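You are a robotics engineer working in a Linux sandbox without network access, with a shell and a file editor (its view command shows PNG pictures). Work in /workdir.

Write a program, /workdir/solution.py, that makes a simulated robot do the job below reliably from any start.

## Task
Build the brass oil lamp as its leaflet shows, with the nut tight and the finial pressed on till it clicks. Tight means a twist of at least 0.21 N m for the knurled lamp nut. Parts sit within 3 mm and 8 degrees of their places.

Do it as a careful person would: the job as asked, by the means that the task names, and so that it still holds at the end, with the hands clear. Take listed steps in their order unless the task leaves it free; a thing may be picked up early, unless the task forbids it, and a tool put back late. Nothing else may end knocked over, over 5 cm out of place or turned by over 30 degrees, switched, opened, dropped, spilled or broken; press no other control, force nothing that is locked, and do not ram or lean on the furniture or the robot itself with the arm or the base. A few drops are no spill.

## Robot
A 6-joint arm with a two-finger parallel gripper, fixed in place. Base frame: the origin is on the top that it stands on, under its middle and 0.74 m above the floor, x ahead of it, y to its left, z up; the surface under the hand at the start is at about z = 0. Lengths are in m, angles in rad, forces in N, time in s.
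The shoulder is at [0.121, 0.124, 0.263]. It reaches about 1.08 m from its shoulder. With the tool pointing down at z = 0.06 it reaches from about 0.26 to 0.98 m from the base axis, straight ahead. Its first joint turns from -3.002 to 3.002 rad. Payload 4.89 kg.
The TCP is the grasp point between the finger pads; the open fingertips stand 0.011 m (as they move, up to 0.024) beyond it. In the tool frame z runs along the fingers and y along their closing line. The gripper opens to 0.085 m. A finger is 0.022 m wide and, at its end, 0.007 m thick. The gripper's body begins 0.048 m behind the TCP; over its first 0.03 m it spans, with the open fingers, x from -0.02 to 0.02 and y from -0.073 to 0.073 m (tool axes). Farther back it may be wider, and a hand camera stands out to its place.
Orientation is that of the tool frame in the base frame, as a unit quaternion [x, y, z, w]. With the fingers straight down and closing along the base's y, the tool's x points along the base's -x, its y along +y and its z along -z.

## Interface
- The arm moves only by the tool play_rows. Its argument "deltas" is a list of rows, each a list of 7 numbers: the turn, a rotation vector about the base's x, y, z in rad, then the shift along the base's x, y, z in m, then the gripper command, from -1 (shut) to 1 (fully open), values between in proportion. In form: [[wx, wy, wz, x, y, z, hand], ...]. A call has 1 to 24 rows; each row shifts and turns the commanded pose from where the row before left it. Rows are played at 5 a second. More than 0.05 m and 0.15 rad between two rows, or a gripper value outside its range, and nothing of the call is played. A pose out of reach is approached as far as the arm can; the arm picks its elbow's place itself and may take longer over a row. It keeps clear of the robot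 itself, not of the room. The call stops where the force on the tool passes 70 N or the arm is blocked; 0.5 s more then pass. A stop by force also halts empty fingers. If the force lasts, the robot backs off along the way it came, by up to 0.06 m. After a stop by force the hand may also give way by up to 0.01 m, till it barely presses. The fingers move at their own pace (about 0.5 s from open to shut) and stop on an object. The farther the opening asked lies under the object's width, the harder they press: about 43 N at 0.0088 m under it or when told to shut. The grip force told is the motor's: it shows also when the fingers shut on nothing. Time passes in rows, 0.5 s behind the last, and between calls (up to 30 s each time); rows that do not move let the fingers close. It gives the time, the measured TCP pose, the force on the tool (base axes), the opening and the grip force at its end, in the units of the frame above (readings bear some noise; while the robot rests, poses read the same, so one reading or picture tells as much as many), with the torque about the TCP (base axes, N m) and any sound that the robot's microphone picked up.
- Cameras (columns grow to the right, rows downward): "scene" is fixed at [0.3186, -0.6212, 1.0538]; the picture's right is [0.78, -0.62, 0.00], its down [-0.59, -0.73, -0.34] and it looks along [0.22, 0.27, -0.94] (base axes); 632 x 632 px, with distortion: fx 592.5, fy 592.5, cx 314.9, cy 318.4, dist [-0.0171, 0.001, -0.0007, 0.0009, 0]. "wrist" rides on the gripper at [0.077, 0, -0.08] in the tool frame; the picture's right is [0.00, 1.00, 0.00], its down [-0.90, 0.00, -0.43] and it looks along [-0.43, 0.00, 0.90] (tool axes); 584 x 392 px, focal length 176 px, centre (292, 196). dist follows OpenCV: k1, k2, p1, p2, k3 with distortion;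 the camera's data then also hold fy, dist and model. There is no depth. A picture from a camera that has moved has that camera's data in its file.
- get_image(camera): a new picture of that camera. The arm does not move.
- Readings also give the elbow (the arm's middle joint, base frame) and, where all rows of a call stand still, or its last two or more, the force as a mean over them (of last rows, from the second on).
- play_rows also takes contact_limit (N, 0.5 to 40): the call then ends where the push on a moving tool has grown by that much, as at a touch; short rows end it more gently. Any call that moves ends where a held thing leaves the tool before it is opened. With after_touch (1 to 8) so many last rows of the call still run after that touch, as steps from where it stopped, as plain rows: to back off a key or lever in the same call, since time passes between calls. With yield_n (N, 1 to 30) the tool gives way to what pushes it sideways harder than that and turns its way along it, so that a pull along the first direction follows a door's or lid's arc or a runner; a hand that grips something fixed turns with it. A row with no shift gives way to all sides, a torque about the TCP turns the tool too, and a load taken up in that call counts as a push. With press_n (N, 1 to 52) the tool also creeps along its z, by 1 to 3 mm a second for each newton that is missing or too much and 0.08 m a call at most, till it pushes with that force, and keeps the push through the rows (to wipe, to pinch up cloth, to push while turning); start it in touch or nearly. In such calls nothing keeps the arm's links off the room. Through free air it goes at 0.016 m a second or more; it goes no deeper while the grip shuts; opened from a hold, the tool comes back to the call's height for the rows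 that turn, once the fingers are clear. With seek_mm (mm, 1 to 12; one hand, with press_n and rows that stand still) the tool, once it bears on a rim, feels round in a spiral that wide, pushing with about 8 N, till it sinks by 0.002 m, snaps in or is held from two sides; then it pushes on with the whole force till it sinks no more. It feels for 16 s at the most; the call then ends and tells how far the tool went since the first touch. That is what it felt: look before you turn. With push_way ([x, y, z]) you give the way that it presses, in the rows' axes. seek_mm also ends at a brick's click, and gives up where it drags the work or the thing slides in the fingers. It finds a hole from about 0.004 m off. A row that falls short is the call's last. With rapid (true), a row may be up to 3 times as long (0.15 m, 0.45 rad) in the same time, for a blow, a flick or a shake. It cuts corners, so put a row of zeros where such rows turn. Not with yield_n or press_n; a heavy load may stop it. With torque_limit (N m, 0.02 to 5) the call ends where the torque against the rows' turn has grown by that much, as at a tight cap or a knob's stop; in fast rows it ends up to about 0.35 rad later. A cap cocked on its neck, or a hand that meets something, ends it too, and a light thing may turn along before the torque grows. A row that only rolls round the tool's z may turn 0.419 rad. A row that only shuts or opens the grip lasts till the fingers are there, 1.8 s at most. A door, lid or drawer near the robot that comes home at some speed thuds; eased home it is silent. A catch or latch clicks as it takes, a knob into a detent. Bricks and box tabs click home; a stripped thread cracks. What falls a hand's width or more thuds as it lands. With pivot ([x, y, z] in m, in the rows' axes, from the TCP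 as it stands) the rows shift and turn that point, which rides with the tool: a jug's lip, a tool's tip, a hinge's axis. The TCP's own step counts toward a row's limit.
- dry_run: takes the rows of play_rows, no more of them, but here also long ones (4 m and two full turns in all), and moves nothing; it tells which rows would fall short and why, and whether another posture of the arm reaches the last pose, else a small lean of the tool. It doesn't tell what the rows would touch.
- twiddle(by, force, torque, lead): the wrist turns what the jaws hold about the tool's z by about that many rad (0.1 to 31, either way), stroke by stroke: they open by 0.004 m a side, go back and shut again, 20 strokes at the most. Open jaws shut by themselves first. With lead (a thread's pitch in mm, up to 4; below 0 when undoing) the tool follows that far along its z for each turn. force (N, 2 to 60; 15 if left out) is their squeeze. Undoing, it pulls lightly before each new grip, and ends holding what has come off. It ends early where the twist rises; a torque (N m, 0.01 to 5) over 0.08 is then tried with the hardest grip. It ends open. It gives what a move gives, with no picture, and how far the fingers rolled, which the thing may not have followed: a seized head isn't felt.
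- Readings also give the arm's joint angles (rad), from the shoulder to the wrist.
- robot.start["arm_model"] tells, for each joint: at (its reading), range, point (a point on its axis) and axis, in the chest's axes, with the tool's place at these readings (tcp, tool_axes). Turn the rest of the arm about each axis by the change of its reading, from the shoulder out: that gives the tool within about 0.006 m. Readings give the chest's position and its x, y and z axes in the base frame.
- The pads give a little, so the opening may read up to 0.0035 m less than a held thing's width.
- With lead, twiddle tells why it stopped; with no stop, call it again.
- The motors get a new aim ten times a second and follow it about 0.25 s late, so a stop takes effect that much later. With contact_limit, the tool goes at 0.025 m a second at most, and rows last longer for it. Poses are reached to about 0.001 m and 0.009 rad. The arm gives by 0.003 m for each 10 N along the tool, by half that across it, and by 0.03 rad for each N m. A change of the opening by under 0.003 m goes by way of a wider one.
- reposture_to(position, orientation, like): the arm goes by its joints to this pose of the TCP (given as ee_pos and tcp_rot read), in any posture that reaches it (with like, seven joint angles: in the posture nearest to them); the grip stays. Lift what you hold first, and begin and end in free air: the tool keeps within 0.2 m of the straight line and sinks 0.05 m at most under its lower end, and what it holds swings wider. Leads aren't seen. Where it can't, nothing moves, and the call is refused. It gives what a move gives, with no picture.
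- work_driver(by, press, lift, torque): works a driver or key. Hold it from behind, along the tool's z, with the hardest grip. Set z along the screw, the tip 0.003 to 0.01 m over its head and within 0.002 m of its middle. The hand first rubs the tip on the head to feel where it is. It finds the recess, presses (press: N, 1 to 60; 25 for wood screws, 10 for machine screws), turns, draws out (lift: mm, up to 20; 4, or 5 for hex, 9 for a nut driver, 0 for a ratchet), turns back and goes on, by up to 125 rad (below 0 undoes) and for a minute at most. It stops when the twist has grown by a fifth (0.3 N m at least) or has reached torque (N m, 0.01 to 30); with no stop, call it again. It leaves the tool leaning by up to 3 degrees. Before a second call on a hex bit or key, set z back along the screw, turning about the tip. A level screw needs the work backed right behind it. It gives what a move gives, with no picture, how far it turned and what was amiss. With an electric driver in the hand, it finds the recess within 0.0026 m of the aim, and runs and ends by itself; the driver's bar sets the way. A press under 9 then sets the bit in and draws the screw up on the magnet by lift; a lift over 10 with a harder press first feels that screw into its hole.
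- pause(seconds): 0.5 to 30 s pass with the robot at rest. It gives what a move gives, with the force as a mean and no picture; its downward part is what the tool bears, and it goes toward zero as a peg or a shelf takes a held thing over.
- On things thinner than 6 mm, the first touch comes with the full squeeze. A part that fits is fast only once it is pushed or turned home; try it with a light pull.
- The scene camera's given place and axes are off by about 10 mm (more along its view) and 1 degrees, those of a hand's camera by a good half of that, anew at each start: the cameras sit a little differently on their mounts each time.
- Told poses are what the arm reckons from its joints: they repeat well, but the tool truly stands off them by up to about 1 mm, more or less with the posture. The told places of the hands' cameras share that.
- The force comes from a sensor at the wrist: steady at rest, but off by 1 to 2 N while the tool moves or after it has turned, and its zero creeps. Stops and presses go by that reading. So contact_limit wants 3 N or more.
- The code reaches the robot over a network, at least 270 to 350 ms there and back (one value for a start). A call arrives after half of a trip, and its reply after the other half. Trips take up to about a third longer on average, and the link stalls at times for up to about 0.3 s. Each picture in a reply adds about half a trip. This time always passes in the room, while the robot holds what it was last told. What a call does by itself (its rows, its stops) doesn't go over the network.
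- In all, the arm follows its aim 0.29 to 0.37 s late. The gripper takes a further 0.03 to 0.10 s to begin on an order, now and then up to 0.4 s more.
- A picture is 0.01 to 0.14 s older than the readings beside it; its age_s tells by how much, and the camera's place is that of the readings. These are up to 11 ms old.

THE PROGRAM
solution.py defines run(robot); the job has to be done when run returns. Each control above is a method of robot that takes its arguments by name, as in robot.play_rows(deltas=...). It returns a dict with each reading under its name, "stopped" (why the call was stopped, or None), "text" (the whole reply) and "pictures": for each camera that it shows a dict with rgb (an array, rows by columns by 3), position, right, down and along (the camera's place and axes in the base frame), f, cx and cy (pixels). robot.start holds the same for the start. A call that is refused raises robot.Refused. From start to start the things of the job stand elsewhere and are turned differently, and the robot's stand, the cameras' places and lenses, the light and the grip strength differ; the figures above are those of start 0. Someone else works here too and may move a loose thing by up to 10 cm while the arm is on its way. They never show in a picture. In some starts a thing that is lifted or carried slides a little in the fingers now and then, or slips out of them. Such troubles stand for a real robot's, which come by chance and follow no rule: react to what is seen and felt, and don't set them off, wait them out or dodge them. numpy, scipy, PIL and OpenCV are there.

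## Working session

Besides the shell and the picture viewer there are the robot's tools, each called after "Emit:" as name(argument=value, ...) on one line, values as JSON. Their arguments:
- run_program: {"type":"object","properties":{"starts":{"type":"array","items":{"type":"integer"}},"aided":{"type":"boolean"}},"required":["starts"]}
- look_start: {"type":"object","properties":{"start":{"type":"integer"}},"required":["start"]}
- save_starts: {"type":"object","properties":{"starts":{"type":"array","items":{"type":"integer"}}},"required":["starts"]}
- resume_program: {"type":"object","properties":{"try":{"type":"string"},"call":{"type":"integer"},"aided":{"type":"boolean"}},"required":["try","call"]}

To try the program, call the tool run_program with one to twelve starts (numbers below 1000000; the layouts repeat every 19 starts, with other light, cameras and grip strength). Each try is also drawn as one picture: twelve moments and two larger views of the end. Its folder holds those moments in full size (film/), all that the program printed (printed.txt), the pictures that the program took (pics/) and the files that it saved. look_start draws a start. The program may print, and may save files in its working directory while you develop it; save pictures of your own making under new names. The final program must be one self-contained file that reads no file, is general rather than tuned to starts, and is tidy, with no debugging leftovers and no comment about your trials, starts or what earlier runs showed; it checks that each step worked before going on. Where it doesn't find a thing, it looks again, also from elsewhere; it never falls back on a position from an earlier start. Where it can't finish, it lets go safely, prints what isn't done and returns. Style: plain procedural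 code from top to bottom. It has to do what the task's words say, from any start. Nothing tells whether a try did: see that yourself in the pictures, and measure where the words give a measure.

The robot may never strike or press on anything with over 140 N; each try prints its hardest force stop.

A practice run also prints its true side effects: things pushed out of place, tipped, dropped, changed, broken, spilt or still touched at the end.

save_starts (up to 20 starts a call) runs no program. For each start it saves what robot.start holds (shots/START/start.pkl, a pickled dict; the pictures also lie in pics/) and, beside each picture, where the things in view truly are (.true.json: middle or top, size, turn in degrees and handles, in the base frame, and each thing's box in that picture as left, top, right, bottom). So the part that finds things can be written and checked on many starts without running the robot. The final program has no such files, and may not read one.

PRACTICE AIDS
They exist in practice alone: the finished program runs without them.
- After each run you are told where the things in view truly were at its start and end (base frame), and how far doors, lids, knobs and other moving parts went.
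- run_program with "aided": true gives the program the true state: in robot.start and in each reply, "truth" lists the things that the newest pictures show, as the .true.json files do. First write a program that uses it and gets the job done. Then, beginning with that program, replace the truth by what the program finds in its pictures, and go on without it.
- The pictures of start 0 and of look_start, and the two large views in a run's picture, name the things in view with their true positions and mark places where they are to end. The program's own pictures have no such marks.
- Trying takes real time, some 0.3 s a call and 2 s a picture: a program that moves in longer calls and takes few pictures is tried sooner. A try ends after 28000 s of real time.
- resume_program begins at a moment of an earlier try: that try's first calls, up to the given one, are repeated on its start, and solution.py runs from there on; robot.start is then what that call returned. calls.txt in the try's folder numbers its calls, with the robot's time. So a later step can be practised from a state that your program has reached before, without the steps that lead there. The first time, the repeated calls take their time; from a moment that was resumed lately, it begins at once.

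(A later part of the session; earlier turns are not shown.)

```bash
cd /workdir && cat src/a_arm.py
```

```text
"""Build the brass oil lamp.

The hand camera finds the parts and the rod. Each part is taken with its axis upright, lowered to its seat and
only then let go. Low on the rod the hand leans, so that the rod passes beside it.

A stance is (x, y, z, yaw, lean): the place of the TCP, the bearing of the hand's camera side, and how far the
hand leans to that side. The fingers always close along a level line.
"""
import re
from collections import Counter
from contextlib import suppress
from itertools import product
from types import SimpleNamespace

import cv2
import numpy as np
from scipy.optimize import least_squares, linear_sum_assignment
from scipy.spatial.transform import Rotation

UP = np.array([0.0, 0.0, 1.0])


def kind(tint, outline, hole, width, waist, tips):
    """Shape of a part, given in mm: rings (radius, height) of its outline, whether it has a hole on top, and the
    width at which, the height at which and the height down to which the fingers take it."""
    outline = np.array(outline) / 1000
    return SimpleNamespace(tint=tint, outline=outline, hole=hole, width=width / 1000, waist=waist / 1000,
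                           tips=tips / 1000, radius=outline[:, 0].max(), height=outline[:, 1].max())


KINDS = {
    "foot": kind("brass", [(59.5, 0), (60, 5), (45, 15), (30, 22), (12, 26)], False, 120, 5, 2),
    "collar": kind("brass", [(23.5, 0), (23.5, 7.5), (11.5, 14)], True, 48, 6, 2.5),
    "large baluster": kind("brass", [(10, 0), (14.5, 5), (18.5, 13), (19, 19), (15.5, 27), (11, 32)], True, 40, 16, 6),
    "large tier": kind("brass", [(73.5, 0), (74, 4), (12, 16)], True, 24, 12, 5.5),
    "cup": kind("brass", [(10, 0), (16.5, 18.5), (17.2, 28)], False, 35, 24, 17),
    "red bead": kind("red", [(11, 0), (15.5, 5), (16, 11), (12.5, 17)], True, 32, 8.5, 2),
    "small baluster": kind("brass", [(10, 0), (13, 10), (13, 14), (10.5, 24)], True, 28, 12, 4),
    "small tier": kind("brass", [(51, 0), (51.5, 4), (12, 16)], True, 24, 12, 6),
    "green bead": kind("green", [(10.5, 0), (14.5, 6), (15, 11), (12, 17)], True, 32, 8.5, 3),
    "blue disc": kind("blue", [(21, 0), (21.2, 7.5), (10, 13.3)], True, 42, 5, 2),
    "nut": kind("brass", [(9, 0), (12.5, 3.5), (13.7, 13.2)], True, 29, 8, 3),
    "finial": kind("brass", [(7.5, 0), (11, 14), (10.5, 20.5), (4.2, 30), (0.5, 34)], False, 24, 16, 8),
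}
ROD_RADIUS, ROD_TOP = 0.004, 0.2005
ROD_END = ((0.003, 0), (ROD_RADIUS, 0.002), (ROD_RADIUS, 0.029))
HOLE_RADIUS, RIM_RADIUS, MARK_SEEN = 0.0042, 0.0168, 0.2
PINS = {"large tier": (6, 0.0586), "small tier": (4, 0.0386)}
REVERSIBLE = ("large baluster", "small baluster", "red bead", "green bead")
PLATE, PIN_TOP = 0.004, 0.013

SHOULDER = np.array([0.06, 0.0, 0.263])
UPPER_ARM, FOREARM, WRIST_SIDE, WRIST_OUT, TOOL_LENGTH = 0.425, 0.392, 0.134, 0.1, 0.242
MAST = (-0.09, -0.17, 0.03, 1.0)
FULL_OPENING, HALF_FINGER = 0.085, 0.011
FAR, WIDE_BERTH = 0.05, 0.03


class Trouble(Exception):
    """A step that could not be done."""


class NoWay(Trouble):
    """A place that the arm can't get to."""


# ---------------------------------------------------------------- the arm's shape

def unit(vectors):
    return vectors / np.linalg.norm(vectors, axis=-1, keepdims=True)


def bearing(angle):
    return np.stack([np.cos(angle), np.sin(angle), np.zeros_like(angle)], -1)


def wrap(angle):
    return (angle + np.pi) % (2 * np.pi) - np.pi


def attitude(yaw, lean):
    """The tool's axes, as columns."""
    side, cos, sin = bearing(yaw), np.cos(lean)[..., None], np.sin(lean)[..., None]
    x, z = side * cos - UP * sin, -UP * cos - side * sin
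    return np.stack([x, np.cross(z, x), z], -1)


def posture(stances):
    """Inverse kinematics: first joint, last joint, how far the stance lies within reach, and balls that cover the arm."""
    axes = attitude(stances[:, 3], stances[:, 4])
    x, z = axes[..., 0], axes[..., 2]
    wrist = stances[:, :3] - TOOL_LENGTH * z - SHOULDER
    spread = np.hypot(wrist[:, 0], wrist[:, 1])
    swing = np.arctan2(wrist[:, 1], wrist[:, 0]) - np.arcsin(np.minimum(WRIST_SIDE / spread, 1))
    ahead, left = bearing(swing), bearing(swing + np.pi / 2)
    out = unit(np.cross(z, left))
    joint = wrist - WRIST_OUT * out
    far, high = (joint * ahead).sum(1), joint[:, 2]
    bend = np.arccos(np.clip((far ** 2 + high ** 2 - UPPER_ARM ** 2 - FOREARM ** 2) / (2 * UPPER_ARM * FOREARM), -1, 1))
    pitch = np.arctan2(far, high) - np.arctan2(FOREARM * np.sin(bend), UPPER_ARM + FOREARM * np.cos(bend))
    roll = np.arctan2((x * np.cross(out, z)).sum(1), -(x * out).sum(1))
    span = np.hypot(far, high)
    slack = np.min([3 * (UPPER_ARM + FOREARM - 0.001 - span), span - 0.165, spread - 0.245, 0.4 * (pitch + 0.75),
                    0.2 * (2.98 - abs(roll)), 0.2 * (2.9 - abs(swing)), np.hypot(*(stances[:, :2] - SHOULDER[:2]).T) - 0.19], 0)
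    elbow = UPPER_ARM * (ahead * np.sin(pitch)[:, None] + UP * np.cos(pitch)[:, None])
    forearm_end = joint - WRIST_SIDE * left
    links = [(0.5 * elbow + 0.138 * left, elbow + 0.138 * left, 0.07), (elbow, forearm_end, 0.055),
             (0.2 * elbow + 0.8 * forearm_end - 0.02 * left, joint, 0.072), (joint - 0.02 * out, wrist + 0.02 * out, 0.06),
             (wrist - 0.03 * z, wrist + 0.07 * z, 0.055), (wrist + 0.07 * z, wrist + 0.118 * z, 0.044)]
    steps = np.linspace(0, 1, 7)[:, None]
    balls = np.concatenate([a[:, None] + steps * (b - a)[:, None] for a, b, _ in links], 1) + SHOULDER
    return swing, roll, slack, balls, np.repeat([radius for _, _, radius in links], len(steps))


def fingertip(opening):
    """How far the fingertips stand beyond the TCP."""
    return np.sqrt(0.0572 ** 2 - (opening / 2 - 0.0053) ** 2) - 0.0324


def block(low, high, step):
    ticks = [np.linspace(a, b, int(np.ceil((b - a) / step)) + 1) for a, b in zip(low, high)]
    return np.stack(np.meshgrid(*ticks), -1).reshape(-1, 3)


def hand_points(opening):
    """Points that fill the hand, in tool axes, each with the room that it needs round it."""
    y, z = opening / 2, fingertip(opening)
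    rings = block((0, 0, -0.12), (2 * np.pi, 0, -0.078), 0.25)
    pieces = [(block((-HALF_FINGER, y, z - 0.04), (HALF_FINGER, y + 0.008, z), 0.008), 0.0),
              (block((-0.02, y + 0.002, z - 0.055), (0.02, y + 0.03, z - 0.04), 0.015), 0.002),
              (block((-0.02, 0, -0.078), (0.02, 0.073, -0.048), 0.01)[::2], 0.0),
              (block((-0.02, 0, -0.048), (0.02, 0.01, -0.048), 0.005), -0.003),
              (0.0375 * bearing(rings[:, 0]) + rings[:, 2:] * UP, 0.0),
              (block((-0.052, 0, -0.118), (-0.034, 0.018, -0.075), 0.009), 0.0),
              (block((0.066, 0, -0.112), (0.095, 0.018, -0.075), 0.015), 0.004),
              (block((0.036, 0, -0.125), (0.07, 0.01, -0.105), 0.02), 0.004)]
    points = np.vstack([piece for piece, _ in pieces])
    room = np.concatenate([np.full(len(piece), need) for piece, need in pieces])
    return np.vstack([points, points * [1, -1, 1]]), np.tile(room, 2)


def post(part):
    """An upright cylinder round a part: x, y, radius and top."""
    shape = KINDS[part.kind]
    if abs(part.axis[2]) < 0.99:
        return *part.place[:2], np.hypot(shape.radius, 0.4 * shape.height), 2 * shape.radius
    return *part.place[:2], shape.radius, part.place[2] + (PIN_TOP if part.kind in PINS else shape.height)


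def clearance(s, stances, opening, skip=None, load=None):
    """The smallest gap between the robot and the room in each stance; -1 where the stance is out of reach."""
    _, _, slack, balls, radii = posture(stances)
    result, reachable = np.full(len(stances), -1.0), slack > 0
    stances, balls = stances[reachable], balls[reachable]
    hand, room = hand_points(opening)
    if load is not None:
        hand, room = np.vstack([hand, load]), np.r_[room, np.zeros(len(load))]
    hand = stances[:, None, :3] + hand @ attitude(stances[:, 3], stances[:, 4]).transpose(0, 2, 1)
    points = np.concatenate([hand, balls], 1).astype(np.float32)
    x, y, z = np.ascontiguousarray(points.transpose(2, 0, 1))
    gaps = np.where(np.linalg.norm(points - stances[:, None, :3], axis=2) > 0.09, z, FAR).astype(np.float32)
    posts = [post(part) for part in s.parts if part is not skip] + s.posts + [MAST]
    if s.rod is not None:
        posts.append((*s.rod[:2], ROD_RADIUS, ROD_TOP))
    for post_x, post_y, radius, top in posts:
        near = (abs(x - post_x) < radius + 0.1) & (abs(y - post_y) < radius + 0.1) & (z < top + 0.1)
        beside, above = np.hypot(x[near] - post_x, y[near] - post_y) - radius, z[near] - top
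        gap = np.where((beside > 0) & (above > 0), np.hypot(beside, above), np.maximum(beside, above))
        gaps[near] = np.minimum(gaps[near], gap)
    for normals, offsets in s.solids:
        gaps = np.minimum(gaps, np.max([points @ normal - offset for normal, offset in zip(normals, offsets)], 0))
    result[reachable] = np.minimum((gaps - np.r_[room, radii]).min(1, initial=FAR), slack[reachable])
    return result


def solid(axes, origin, low, high):
    """A box with the given axes (rows), as the planes that bound it."""
    normals = np.vstack([axes, -axes])
    return normals.astype(np.float32), (normals @ origin + np.r_[high, np.negative(low)]).astype(np.float32)


# ---------------------------------------------------------------- moving

def tool_pose(s):
    return np.array(s.reply["ee_pos"]), Rotation.from_quat(s.reply["tcp_rot"]).as_matrix()


def present_stance(s):
    position, axes = tool_pose(s)
    return np.r_[position, np.arctan2(axes[0, 1], -axes[1, 1]), np.arctan2(-axes[2, 0], -axes[2, 2])]


def raised(stance, height):
    return stance + np.array([0, 0, height, 0, 0])


def play(s, rows, **options):
    """Play rows of (turn, shift) with the present grip command; tell whether they all ran."""
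    command = float(np.clip(2 * s.command / FULL_OPENING - 1, -1, 1))
    rows = [[float(value) for value in row] + [command] for row in rows]
    for first in range(0, len(rows), 24):
        s.reply = s.robot.play_rows(deltas=rows[first:first + 24], **options)
        if s.reply["stopped"]:
            return False
        if any("out of reach" in reading for reading in s.reply):
            raise NoWay("the arm does not reach there")
    return True


def shift(s, offset, step=0.03, **options):
    count = int(np.linalg.norm(offset) / step) + 1
    return play(s, [np.r_[0, 0, 0, offset / count]] * count, **options)


def set_fingers(s, opening):
    s.command = opening
    play(s, [np.zeros(6)] * 2)


def rows_through(s, stances):
    position, axes = tool_pose(s)
    rows = []
    for stance in stances:
        next_axes = attitude(stance[3], stance[4])
        rows.append(np.r_[Rotation.from_matrix(next_axes @ axes.T).as_rotvec(), stance[:3] - position])
        position, axes = stance[:3], next_axes
    return rows


def to_polar(stance):
    """A stance about the first joint's axis, its yaw counted in whole turns as the last joint has it."""
    swing, roll = posture(stance[None])[:2]
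    yaw = swing[0] - roll[0] + np.pi
    x, y = stance[:2] - SHOULDER[:2]
    return np.array([np.hypot(x, y), np.arctan2(y, x), stance[2], yaw + wrap(stance[3] - yaw), stance[4]])


def from_polar(polar):
    return np.c_[SHOULDER[:2] + polar[:, :1] * bearing(polar[:, 1])[:, :2], polar[:, 2:]]


def path_through(corners, fineness=1):
    """Stances through corners in polar form, `fineness` to a row; the hand slows down at each corner."""
    path = []
    for a, b in zip(corners, corners[1:]):
        change = abs(b - a)
        length = np.linalg.norm(change[:3] * [1, max(a[0], b[0]), 1])
        count = int(fineness * max(length / 0.04, np.hypot(*change[3:]) / 0.13))
        if length + change[3:].sum() > 0.002:
            steps = np.r_[np.arange(1, count + 2) / (count + 1), 1]
            path.append(from_polar(a + steps[:, None] * (b - a)))
    return np.vstack(path) if path else from_polar(corners[-1][None])


def lifted(polar, height):
    """The polar stance at no less than this height, drawn in as far as the reach demands."""
    trials = np.tile(np.r_[polar[:2], max(height, polar[2]), polar[3:]], (40, 1))
    trials[:, 0] -= np.arange(40) * 0.005
    return trials[(posture(from_polar(trials))[2] > 0.01).argmax()]


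def travel(s, goal, opening=None):
    """Go to a stance by a short way that keeps well clear of things."""
    start, end = to_polar(present_stance(s)), to_polar(goal)
    width = max(s.reply["grip_width"], opening or 0)
    tightest = clearance(s, np.array([present_stance(s), goal]), width, s.held, s.load)
    ways = [[start, end]] + [[start, lifted(start, height), lifted(end, height), end]
                             for height in (0.12, 0.19, 0.26, 0.32, 0.4)]
    for _ in range(60):
        scatter = s.random.uniform(-1, 1, (2, 5)) * [0.12, 0.2, 0, 0, 0]
        heights = s.random.uniform(0.1, 0.42, 2)
        ways.append([start, lifted(start + scatter[0], heights[0]), lifted(end + scatter[1], heights[1]), end])
    best_cost, best_gap, best = np.inf, -1, None
    for number, corners in enumerate(ways):
        gaps = clearance(s, path_through(corners, 3), width, s.held, s.load)
        cost = (np.maximum(WIDE_BERTH - gaps, 0) ** 2).sum() + 2e-6 * len(gaps)
        if cost < best_cost and gaps.min() > min(tightest[0] - 0.002, 0):
            best_cost, best_gap, best = cost, gaps.min(), corners
        if best_gap >= WIDE_BERTH or (number >= 5 and best_gap > min(0.8 * tightest.min(), tightest.min() - 0.001, 0.015)):
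            break
    if best is None:
        raise NoWay("no clear way for the arm")
    s.command = s.command if opening is None else opening
    if not play(s, rows_through(s, path_through(best))):
        raise Trouble(f"the arm was stopped on its way ({s.reply['stopped']})")


def settle(s, goal, within=0.0004):
    """Close in on a nearby stance. The arm ignores tiny steps, so each correction rides on a short lift."""
    for gain in (1, 1, 0.7, 0.6, 0.5):
        row = rows_through(s, [goal])[0]
        if np.linalg.norm(row[3:5]) < within and abs(row[5]) < 0.001 and np.linalg.norm(row[:3]) < 0.012:
            return
        lift = np.r_[0, 0, 0, 0.008 * UP]
        count = int(max(np.linalg.norm(row[3:]) / 0.03, np.linalg.norm(row[:3]) / 0.1)) + 1
        play(s, [(gain * row + lift) / count] * count + [np.zeros(6), -lift])


# ---------------------------------------------------------------- choosing how to hold a part

YAWS = np.radians(np.arange(0, 360, 7.5))
LEANS = np.radians([0, 6, 12, 18, 24, 30, 36, 39, 42, 46, 50])
SWING = (-1.1, 0.81)


def pinching_stances(point, width, depth, yaws, lean):
    """Stances in which the pads meet a thing of this width at `point` and reach down by `depth` below it."""
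    cos, sin, tip = np.cos(lean), abs(np.sin(lean)), fingertip(width)
    near = depth * sin / cos
    far = min(depth * cos / max(sin, 1e-6), 2 * HALF_FINGER / cos - near)
    along = (HALF_FINGER * cos - tip * sin + (near - far) / 2) * np.sign(lean)
    height = HALF_FINGER * sin + tip * cos - depth
    return np.c_[point - along * bearing(yaws) + height * UP, yaws, np.full(len(yaws), lean)]


def holding_stances(name, place, yaws, lean):
    """Stances in which the pads meet the waist of an upright part whose underside is at `place`."""
    shape = KINDS[name]
    return pinching_stances(place + shape.waist * UP, shape.width, shape.waist - shape.tips, yaws, lean)


def best_holds(s, part, place, opening, rises, leans=LEANS):
    """For each lean: the stance with most room for holding the part at `place` and straight above, and that room."""
    holds = []
    for lean in leans:
        stances = holding_stances(part.kind, place, YAWS, lean)
        gaps = clearance(s, stances, opening, part)
        for rise in rises:
            free = gaps > 0
            gaps[free] = np.minimum(gaps[free], clearance(s, raised(stances[free], rise), opening, part))
        scores = np.minimum(gaps, 0.008) + 0.1 * np.minimum(gaps, 0.03) - 0.0008 * abs(posture(stances)[1] - s.roll)
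        holds.append((gaps[scores.argmax()], stances[scores.argmax()]))
    return holds
```

```bash
cd /workdir && cat src/b_eye.py
```

```text
# ---------------------------------------------------------------- pictures

LIKE_ENOUGH, UNMISTAKABLE, POSE_SEEN, ROD_SEEN = 0.42, 0.6, 0.45, 0.38
COMPASS = bearing(np.linspace(0, 2 * np.pi, 48, endpoint=False))


def ramp(values, low, high):
    return np.clip((values - low) / (high - low), 0, 1)


def project(view, points):
    local = (points - view.position) @ view.axes
    return view.centre + view.focal * local[..., :2] / np.maximum(local[..., 2:], 0.005)


def displaced(view, place, height, offset):
    """The place, on the same level, at which a mark `height` above it shows `offset` pixels away."""
    ray = view.axes @ np.r_[(project(view, place + height * UP) + offset - view.centre) / view.focal, 1]
    return view.position + ray * (place[2] + height - view.position[2]) / ray[2] - height * UP


def sample(image, pixels):
    grid = pixels.reshape(-1, pixels.shape[-2], 2).astype(np.float32)
    values = [cv2.remap(image, grid[first:first + 30000], None, cv2.INTER_LINEAR) for first in range(0, len(grid), 30000)]
    return np.concatenate(values).reshape(pixels.shape[:-1] + image.shape[2:])


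def correct(view, mount):
    """Put the camera where it truly sits: `mount` is its shift and turn from the told place, in its own axes."""
    view.position = view.told_position + view.told_axes @ mount[:3]
    view.axes = view.told_axes @ Rotation.from_rotvec(mount[3:]).as_matrix()


def hide(view, bodies):
    """Mark as unseen the pixels that the hand or one of these convex bodies covers."""
    view.seen = np.ones(view.rgb.shape[:2], np.float32)
    for points in view.hand + bodies:
        ahead = points[(points - view.position) @ view.axes[:, 2] > 0.02]
        if len(ahead) > 2:
            cv2.fillConvexPoly(view.seen, cv2.convexHull(project(view, ahead).round().astype(np.int32)), 0)
    return view


def make_view(s, picture):
    position, tool = tool_pose(s)
    y, z = s.reply["grip_width"] / 2, fingertip(s.reply["grip_width"])
    spare = 0.0 if s.calibrated else 0.008
    finger = [block(np.subtract(low, spare), np.add(high, spare), 1)
              for low, high in (((-0.012, y, -0.048), (0.012, y + 0.009, z)), ((-0.02, y, -0.06), (0.02, y + 0.032, z - 0.036)))]
    hand = finger + [piece * [1, -1, 1] for piece in finger] + [block((-0.02, -0.073, -0.07), (0.02, 0.073, -0.04), 1)]
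    axes = Rotation.from_matrix(np.stack([picture["right"], picture["down"], picture["along"]], 1)).as_matrix()
    rgb = cv2.GaussianBlur(picture["rgb"].astype(np.float32), (0, 0), 0.5)
    view = SimpleNamespace(rgb=rgb, logs=np.log(rgb + 8), told_position=np.array(picture["position"]), told_axes=axes,
                           focal=picture["f"], centre=np.array([picture["cx"], picture["cy"]]) - 0.5,
                           hand=[position + piece @ tool.T for piece in hand], masks={})
    correct(view, s.mount)
    return hide(view, [])


def take_view(s):
    return make_view(s, s.robot.get_image(camera="wrist")["pictures"]["wrist"])


def mask(s, view, tint):
    """How surely each pixel has this tint. Hues are reckoned from the table's wood; glare counts as brass."""
    if tint not in view.masks:
        warm, yellow = (-np.diff(view.logs, axis=2) - s.wood).transpose(2, 0, 1)
        if tint == "brass":
            share = np.maximum(ramp(yellow - warm, 0.08, 0.36) * ramp(warm, -0.6, -0.4), ramp(view.rgb[..., 1], 215, 245))
        elif tint == "red":
            share = ramp(warm - yellow, 0.25, 0.65)
        elif tint == "green":
            share = ramp(yellow - warm, 0.3, 0.8) * ramp(-warm, 0.4, 0.7)
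        else:
            share = ramp(-warm - yellow, 0.65, 1.1)
        view.masks[tint] = share.astype(np.float32)
    return view.masks[tint]


def slide(view, image, pixels, normals, weights, reach, cap):
    """Slide a closed curve over an image to where it answers best; return that shift and the answer.

    The answer is a weighted sum of the image just inside, on and just outside the curve."""
    seen = sample(view.seen, pixels[None])[0] > 0.99
    if seen.mean() < 0.4:
        return np.zeros(2), 0.0
    probes = pixels[seen] + np.array([-1.2, 0, 1.2])[:, None, None] * normals[seen]
    best = np.zeros(2)
    for span, step in ((min(reach, 25), 0.8), (0.8, 0.2), (0.15, 0.05)):
        shifts = best + block((-span, -span, 0), (span, span, 0), step)[:, :2]
        answers = np.clip(np.einsum("j,ijk->ik", weights, sample(image, shifts[:, None, None] + probes)), -cap, cap).mean(1)
        best = shifts[answers.argmax()]
    return best, float(answers.max()) / cap


def outward(pixels):
    """The normals of a closed curve."""
    tangents = np.roll(pixels, 1, 0) - np.roll(pixels, -1, 0)
    normals = unit(tangents[:, ::-1] * [1, -1] + 1e-9)
    return normals * np.sign((normals * (pixels - pixels.mean(0))).sum())


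def pixels_per_metre(view, point):
    return view.focal / max((point - view.position) @ view.axes[:, 2], 0.005)


def match_outline(s, view, name, place, reach):
    """How many pixels from `place` the outline of such a part fits, and how well (0 to 1)."""
    shape = KINDS[name]
    pixels = project(view, place + np.vstack([radius * COMPASS + height * UP for radius, height in shape.outline]))
    normals = COMPASS[:, :2]
    pixels = pixels[(pixels @ normals.T).argmax(0)] + 0.4 * normals
    return slide(view, mask(s, view, shape.tint), pixels, normals, [1, 0, -1], reach * pixels_per_metre(view, place), 1)


def match_mark(view, name, place, reach):
    """How many pixels from `place` the part's sharpest mark, its dark hole or a cup's bright rim, fits, and how well."""
    shape = KINDS[name]
    top = place + shape.height * UP
    radius, weights, cap = (HOLE_RADIUS, [-1, 0, 1], 1.5) if shape.hole else (RIM_RADIUS, [-0.5, 1, -0.5], 0.2)
    pixels = project(view, top + radius * COMPASS)
    light = view.logs.max(2) if shape.hole else np.ascontiguousarray(view.logs[..., 1])
    return slide(view, light, pixels, outward(pixels), weights, reach * pixels_per_metre(view, top), cap)


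def edges(view):
    """The edges in a view as vectors at twice their angle, so that it doesn't matter which side is the brighter."""
    across, down = (cv2.Sobel(view.logs, cv2.CV_32F, *order, scale=1 / 8) for order in ((1, 0), (0, 1)))
    field = ((across + 1j * down) ** 2).sum(2)
    field = field / (abs(field) + 0.01) * cv2.erode(view.seen, np.ones((3, 3)))
    return np.dstack([field.real, field.imag]).astype(np.float32)


def unmoved(pattern, view, reach=14):
    """Whether a pattern of edges shows in this view where it did before."""
    pattern = pattern[reach:-reach, reach:-reach]
    likeness = cv2.matchTemplate(edges(view), pattern, cv2.TM_CCORR) / (pattern ** 2).sum()
    return likeness[reach - 1:reach + 2, reach - 1:reach + 2].max() > max(0.92 * likeness.max(), 0.15)


def has_mark(name):
    return KINDS[name].hole or name == "cup"


def mark_height(name):
    return KINDS[name].height * (1 if has_mark(name) else 0.5)


def sight(s, view, name, place, reach):
    """Match such a part near `place`: its place in this view, how well its outline fits and how well its mark."""
    offset, outline = match_outline(s, view, name, place, reach)
    found = displaced(view, place, KINDS[name].height / 2, offset)
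    offset, mark = match_mark(view, name, found, 0.003) if has_mark(name) else (None, 0.0)
    return displaced(view, found, KINDS[name].height, offset) if mark > MARK_SEEN else found, outline, mark


def adjust(s, parts, calibrate=False):
    """Fit the places of parts to their sightings, each a view and a pixel; the camera's mount too if asked."""
    index = np.array([number for number, part in enumerate(parts) for _ in part.sightings])
    views, pixels = zip(*(sighting for part in parts for sighting in part.sightings))
    marks = np.array([mark_height(part.kind) for part in parts])[index, None] * UP
    rays = (np.array(pixels) - views[0].centre) / views[0].focal
    noise = np.array([0.15 if KINDS[part.kind].hole else 0.4 for part in parts])[index, None] / views[0].focal
    positions, axes = np.array([view.told_position for view in views]), np.array([view.told_axes for view in views])
    start = np.array([part.place for part in parts])

    def misfit(values):
        mount, places = s.mount + values[:6] * calibrate, start + values[6:].reshape(-1, 3)
        local = np.einsum("ni,nij->nj", places[index] + marks - positions, axes) - mount[:3]
        local = local @ Rotation.from_rotvec(mount[3:]).as_matrix()
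        return np.r_[((local[:, :2] / local[:, 2:] - rays) / noise).ravel(), values[:6] / 0.02,
                     ((places - start) / [0.1, 0.1, 0.0006]).ravel()]

    values = least_squares(misfit, np.zeros(6 + start.size), loss="soft_l1", x_scale=0.001, max_nfev=60).x
    s.mount = s.mount + values[:6] * calibrate
    for part, change in zip(parts, values[6:].reshape(-1, 3)):
        part.place = part.place + change * [1, 1, 0]


# ---------------------------------------------------------------- the room

MAT_SIZE = np.array([0.732, 0.294])
LEAFLET_WIDTH, LEAFLET_LENGTH, LEAFLET_LEAN = 0.424, 0.3, np.radians(30)
STAND = ((-0.12, -0.225, 0), (0.165, 0.135, 0.105))


def mosaic(views, images, points):
    """The images at these points, blended in favour of steep views, and whether any view sees each point."""
    total, weights = 0, 0
    for view, image in zip(views, images):
        pixels, steepness = project(view, points), unit(view.position - points)[..., 2]
        weight = (sample(view.seen, pixels) > 0.99) * (steepness > 0.45) * steepness ** 6
        total, weights = total + weight * sample(image, pixels), weights + weight
    return (total / np.maximum(weights, 1e-6)).astype(np.float32), weights > 0


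def find_mat(s, views):
    """Fit the blue mat; keep its middle, its axes (x along it, away from the robot) and the hue of the wood round it."""
    cell = 0.008
    points = block((-1.3, -1.3, 0), (1.3, 1.3, 0), cell)
    points = points.reshape(int(np.sqrt(len(points))), -1, 3)
    plain = [(abs(view.logs @ np.float32([-1, 2, -1])) < 0.25).astype(np.float32) for view in views]
    seen, covered = mosaic(views, plain, points)
    blue = mosaic(views, [share * np.clip(view.logs[..., 2] - view.logs[..., 0], -0.6, 0.3)
                          for view, share in zip(views, plain)], points)[0]
    near = points[len(points) // 2 - 55:len(points) // 2 + 56, len(points) // 2 - 55:len(points) // 2 + 56]
    near = near - near[55, 55]
    best = (0.0, None, None)
    for angle in np.radians(np.arange(0, 180, 1.5)):
        axes = np.array([bearing(angle), bearing(angle + np.pi / 2)])
        outside = (abs(near @ axes.T) - MAT_SIZE / 2).max(2)
        means, shares = [], []
        for band in ((outside < 0) & (outside > -0.05), (outside > 0) & (outside < 0.024)):
            kernel = (band / band.sum()).astype(np.float32)
            shares.append(cv2.filter2D(seen, -1, kernel, borderType=cv2.BORDER_CONSTANT))
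            means.append(cv2.filter2D(blue, -1, kernel, borderType=cv2.BORDER_CONSTANT) / np.maximum(shares[-1], 1e-3))
        contrast = (means[0] - means[1]) * (np.minimum(*shares) > 0.4)
        if contrast.max() > best[0]:
            best = (contrast.max(), points.reshape(-1, 3)[contrast.argmax()], axes[0])
    contrast, middle, along = best
    if contrast < 0.2:
        return False
    along = along * np.sign(along @ (middle - SHOULDER))
    s.mat_middle, s.mat_axes = middle, np.array([along, np.cross(UP, along), UP])
    outside = (abs((points - middle) @ s.mat_axes[:2].T) - MAT_SIZE / 2).max(2)
    border = points[(outside > 0.01) & (outside < 0.08) & covered][:, None]
    s.wood = np.array([np.median(mosaic(views, [view.logs[..., k] - view.logs[..., k + 1] for view in views], border)[0])
                       for k in (0, 1)])
    return True


def find_leaflet(s, views):
    """Fit the leaflet that leans beside the mat; turn the mat's y axis toward it. Returns its foot's middle and axes."""
    edge = block((-LEAFLET_WIDTH / 2, 0, 0), (LEAFLET_WIDTH / 2, 0, 0), 0.04)
    flank = block((LEAFLET_WIDTH / 2, 0, 0.02), (LEAFLET_WIDTH / 2, 0, 0.14), 0.03)
    inner = np.vstack([edge + 0.007 * UP, flank - [0.006, 0, 0], flank * [-1, 1, 1] + [0.006, 0, 0]])
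    outer = np.vstack([edge - 0.009 * UP, flank + [0.008, 0, 0], flank * [-1, 1, 1] - [0.008, 0, 0]])
    best = (-np.inf, None, None, None)
    for side in (1, -1):
        origins = s.mat_middle + block((-0.16, 0.13, 0), (0.16, 0.25, 0), 0.007) * [1, side, 1] @ s.mat_axes
        for turn in np.radians(np.arange(-9, 9.1, 1.5)):
            along, back, _ = Rotation.from_rotvec(turn * UP).apply(s.mat_axes * [[1], [side], [1]])
            up = np.sin(LEAFLET_LEAN) * back + np.cos(LEAFLET_LEAN) * UP
            axes = np.array([along, np.cos(LEAFLET_LEAN) * back - np.sin(LEAFLET_LEAN) * UP, up])
            contrast = 0
            for view in views:
                paper, beside = (project(view, origins[:, None] + points @ axes) for points in (inner, outer))
                step = (sample(view.logs, paper) - sample(view.logs, beside)).min(2)
                contrast = contrast + (np.clip(step, -0.3, 0.7) * sample(view.seen, paper) * sample(view.seen, beside)).sum(1)
            if contrast.max() > best[0]:
                best = (contrast.max(), origins[contrast.argmax()], axes, side)
    s.mat_axes[1] *= best[3]
    return best[1:3]


def furnish(s, views):
    """Set down what the arm must keep off: its stand, the leaflet, the wall behind it, the other kit with its leaflet
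    beyond the mat's near end, and whatever stands in front of the table."""
    origin, axes = find_leaflet(s, [hide(view, []) for view in views])
    half, depth = LEAFLET_WIDTH / 2 + 0.012, LEAFLET_LENGTH * np.sin(LEAFLET_LEAN) + 0.03
    leaning = solid(axes, origin, (-half, -0.012, -1), (half, 1, 1))
    level = np.array([axes[0], unit(axes[1] * [1, 1, 0]), UP])
    upright = solid(level, origin, (-half, -0.02, -1), (half, depth, LEAFLET_LENGTH * np.cos(LEAFLET_LEAN) + 0.012))
    end, edge = MAT_SIZE / 2
    s.solids = [solid(np.eye(3), np.zeros(3), *STAND),
                (np.vstack([leaning[0][4], upright[0]]), np.r_[leaning[1][4], upright[1]]),
                solid(s.mat_axes, s.mat_middle, (-2, edge + 0.22, -1), (2, 2, 2)),
                solid(s.mat_axes, s.mat_middle, (0, -2, -1), (2, -edge - 0.345, 2)),
                solid(s.mat_axes, s.mat_middle, (-2, -edge - 0.03, -1), (-end - 0.1, 2, 0.06)),
                solid(s.mat_axes, s.mat_middle, (-2, edge + 0.02, -1), (-end - 0.05, 2, 0.28))]
    s.screens = [origin + block((-half, 0, -0.008), (half, 0, LEAFLET_LENGTH + 0.01), 0.02) @ axes,
                 block(np.add(STAND[0], 0.07 * UP), STAND[1], 0.03)]


# ---------------------------------------------------------------- finding the parts

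def in_other_kit(s, place):
    """How surely this place is among the things of the other kit, which stands beyond the mat's near end."""
    along, across = s.mat_axes[:2] @ (place - s.mat_middle)
    return ramp(-MAT_SIZE[0] / 2 - along, 0.03, 0.06) * (abs(across) < MAT_SIZE[1] / 2 + 0.05)


def find_blobs(s, views):
    """Tinted things on the table, as (tint, place, radius)."""
    cell = 0.002
    xs, ys = np.arange(-0.56, 0.72, cell), np.arange(-0.43, 0.36, cell)
    points = s.mat_middle + xs[None, :, None] * s.mat_axes[0] + ys[:, None, None] * s.mat_axes[1]
    blobs = []
    for tint in ("brass", "red", "green", "blue"):
        share = mosaic(views, [mask(s, view, tint) for view in views], points + 0.012 * UP)[0]
        filled = (cv2.GaussianBlur(share, (0, 0), 1) > 0.45).astype(np.uint8)
        filled = cv2.morphologyEx(filled, cv2.MORPH_CLOSE, cv2.getStructuringElement(cv2.MORPH_ELLIPSE, (7, 7)))
        outlines = cv2.findContours(filled, cv2.RETR_EXTERNAL, cv2.CHAIN_APPROX_NONE)[0]
        depth = cv2.distanceTransform(cv2.drawContours(filled, outlines, -1, 1, -1), cv2.DIST_L2, 5)
        depth = cv2.GaussianBlur(depth, (0, 0), 0.7)
        while depth.max() * cell > 0.006:
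            row, column = np.unravel_index(depth.argmax(), depth.shape)
            blobs.append((tint, points[row, column], depth[row, column] * cell + 0.001))
            cv2.circle(depth, (int(column), int(row)), int(depth[row, column] * 1.15 + 6), 0, -1)
    return blobs


def shows(view, name, place):
    """Whether such a part would be in plain sight in this view."""
    rim = project(view, place + 0.012 * UP + min(KINDS[name].radius, 0.025) * COMPASS)
    return unit(view.position - place)[2] > 0.5 and sample(view.seen, rim[None]).mean() > 0.75


def examine(s, views, name, place, reach):
    """Try such a part near `place`: how well it explains the views, its best place, and the views that show it well."""
    views = sorted((view for view in views if shows(view, name, place)), key=lambda view: np.linalg.norm(view.position - place))[:7]
    if not views:
        return 0.0, place, []
    found, outlines, marks = (np.array(column) for column in zip(*(sight(s, view, name, place, reach) for view in views)))
    scales = np.array([pixels_per_metre(view, place) for view in views])
    scores = outlines + (0.6 * np.minimum(marks, 0.5) if has_mark(name) else 0.15)
    misses = np.linalg.norm(found[:, None] - found, axis=2) * scales
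    agreement = np.exp(-0.5 * (misses / (1.5 if s.calibrated else 6)) ** 2) * scores * scales ** 2
    best = agreement[agreement.sum(1).argmax()]
    clear = (outlines > 0.25) & ((marks > MARK_SEEN) | (not has_mark(name))) & (best > 0.1 * scores * scales ** 2)
    return (best.sum() / (scales ** 2).sum(), np.average(found, 0, np.maximum(best, 1e-9)),
            [(view, project(view, point + mark_height(name) * UP)) for view, point, good in zip(views, found, clear) if good])


def identify(s, views, blobs, names):
    """Share the blobs out among the named parts, taken as standing upright. Returns the parts that found one."""
    trials = {}
    for index, (tint, place, radius) in enumerate(blobs):
        for name in set(names):
            if KINDS[name].tint == tint and abs(radius - KINDS[name].radius) < 0.008 + 0.1 * radius:
                score, found, sightings = examine(s, views, name, place, 0.005 if s.calibrated else 0.012)
                trials[name, index] = SimpleNamespace(kind=name, place=found, sightings=sightings, loose=name != "foot", axis=UP,
                                                      blob=blobs[index], score=score * (1 - in_other_kit(s, place)))
    scores = np.array([[trials[name, index].score if (name, index) in trials else 0 for index in range(len(blobs))]
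                       + [LIKE_ENOUGH] * len(names) for name in names])
    chosen = linear_sum_assignment(scores, maximize=True)[1]
    return [trials[pair] for pair in zip(names, chosen) if pair in trials]


def resting_rings(name, axis):
    """The rings of such a part's outline as it rests at the origin with its axis this way."""
    shape = KINDS[name]
    across = unit(np.cross(axis, [0.36, 0.8, 0.48]))
    circle = COMPASS[:, :1] * across + COMPASS[:, 1:2] * np.cross(axis, across)
    rings = np.array([radius * circle + (height - shape.height / 2) * axis for radius, height in shape.outline])
    return rings - rings[..., 2].min() * UP


def pose_answers(s, view, name, axis, places):
    """For each place: how well a part with this axis fits there, by its outline and the rings on the end that shows."""
    shape, place = KINDS[name], places.mean(0)
    rings = place + resting_rings(name, axis)
    middle = rings.mean((0, 1))
    shifts = (project(view, places - place + middle) - project(view, middle))[:, None]

    def edge_answers(pixels, normals):
        doubled = np.c_[normals[:, 0] ** 2 - normals[:, 1] ** 2, 2 * normals[:, 0] * normals[:, 1]]
        return (sample(view.edges, shifts + pixels) * doubled).sum(2).mean(1)

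    pixels, normals = project(view, rings.reshape(-1, 3)), COMPASS[:, :2]
    pixels = pixels[(pixels @ normals.T).argmax(0)] + 0.4 * normals
    inside, outside = (sample(mask(s, view, shape.tint), shifts + pixels + step * normals) for step in (-1.2, 1.2))
    answers = ((inside - outside) * sample(view.seen, pixels[None])).mean(1) + 0.5 * edge_answers(pixels, normals)
    for ring, facing, holed in ((rings[0], -axis, name != "cup"), (rings[-1], axis, shape.hole)):
        centre = ring.mean(0)
        if unit(view.position - centre) @ facing > 0.3 and np.linalg.norm(ring[0] - centre) > HOLE_RADIUS:
            for circle in [ring] + holed * [centre + HOLE_RADIUS * unit(ring - centre)]:
                pixels = project(view, circle)
                answers += 0.4 * (edge_answers(pixels, outward(pixels)) - 0.2)
    return answers


def match_pose(s, views, name, place):
    """Such a part as it best fits these views near `place`: standing, upside down or on its side."""
    def fit(tilt, turn, places):
        axis = np.sin(tilt) * bearing(turn) + np.cos(tilt) * UP
        answers = np.mean([pose_answers(s, view, name, axis, places) for view in views], 0)
        return SimpleNamespace(kind=name, place=places[answers.argmax()], axis=axis, tilt=tilt, turn=turn, loose=True,
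                               score=answers.max())

    for view in views:
        view.edges = edges(view)
    tilts = [] if name in PINS else np.radians([55, 72, 90] + [120] * (name not in REVERSIBLE))
    poses = [(0.0, 0.0)] + [(np.pi, 0.0)] * (name not in REVERSIBLE) + [(tilt, turn) for tilt in tilts for turn in YAWS[::2]]
    rough = [fit(tilt, turn, place + block((-0.009, -0.009, 0), (0.009, 0.009, 0), 0.001)) for tilt, turn in poses]
    nearby = block((-0.0015, -0.0015, -0.0015), (0.0015, 0.0015, 0), 0.0005)
    fine = [fit(part.tilt + tilt, part.turn + turn, part.place + nearby)
            for part in sorted(rough, key=lambda part: -part.score)[:8]
            for tilt, turn, _ in block((-0.09, -0.09, 0), (0.09, 0.09, 0), 0.09) * (abs(part.axis[2]) < 0.99)]
    part = max(fine, key=lambda part: part.score)
    part.place = part.place * [1, 1, 0]
    return part


def rod_answers(s, view, places):
    """For each place: how well the rod's steel end fits there, grey within and with an edge all round."""
    rings = np.vstack([radius * COMPASS + (ROD_TOP - depth) * UP for radius, depth in ROD_END])
    hull = cv2.convexHull(project(view, places.mean(0) + rings).astype(np.float32))[:, 0]
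    lengths = np.linalg.norm(hull - np.roll(hull, 1, 0), axis=1).cumsum()
    steps = np.linspace(0, lengths[-1], 60, endpoint=False)
    pixels = np.stack([np.interp(steps, lengths, column, period=lengths[-1]) for column in hull.T], 1)
    normals, tips = outward(pixels), project(view, np.vstack([places, places.mean(0)]) + (ROD_TOP - 0.012) * UP)
    core, inside, outside = (sample(view.rgb, (tips[:-1] - tips[-1])[:, None] + pixels + step * normals) for step in (-2, -1, 1))
    edges = np.sqrt(np.linalg.norm(inside - outside, axis=2) / (20 + (inside + outside).mean(2)))
    grey = ramp(np.log((core[..., 2] + 8) / (core[..., 0] + 8)) + s.wood.sum(), -0.05, 0.15)
    return (edges * grey).mean(1)


def match_rod(s, views, place, reach):
    """The place near `place` at which the rod fits these views best, and how well it does in each."""
    for span, step in ((reach, 0.0006), (0.003, 0.0004), (0.0004, 0.0001)):
        places = place + block((-span, -span, 0), (span, span, 0), step)
        answers = np.array([rod_answers(s, view, places) for view in views])
        best = answers.sum(0).argmax()
        place = places[best]
    return place, answers[:, best]


def pin_angle(views, name, place):
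    """The bearing of a tier's first pin, and how clearly it stands out. Pins are the spots on their circle that
    remain once the thin engraved lines are closed up."""
    count, radius = PINS[name]
    angles = np.radians(np.arange(0, 360, 0.25))
    spots = 0
    for view in views:
        scale = pixels_per_metre(view, place) * 0.001
        smooth = cv2.morphologyEx(view.logs, cv2.MORPH_CLOSE, np.ones((3, 3), np.uint8))
        detail = np.linalg.norm(cv2.GaussianBlur(smooth, (0, 0), 0.7 * scale) - cv2.GaussianBlur(smooth, (0, 0), 3 * scale), axis=2)
        detail = cv2.GaussianBlur(np.minimum(detail, 0.4), (0, 0), 1.2 * scale)
        pixels = project(view, place + radius * bearing(angles) + np.linspace(PLATE + 0.002, PIN_TOP, 4)[:, None, None] * UP)
        spots = spots + ((sample(detail, pixels) - np.median(sample(detail, pixels))) * sample(view.seen, pixels)).mean(0)
    spots = spots.reshape(count, -1).mean(0)
    turns = wrap((angles[:len(spots)] - angles[spots.argmax()]) * count) / count
    peak = np.maximum(spots - (spots.max() + np.median(spots)) / 2, 0) * (abs(turns) < 0.006 / radius)
    rival = spots[abs(turns) > 0.009 / radius].max()
    return angles[spots.argmax()] + np.average(turns, weights=peak), 1 - rival / spots.max()
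```

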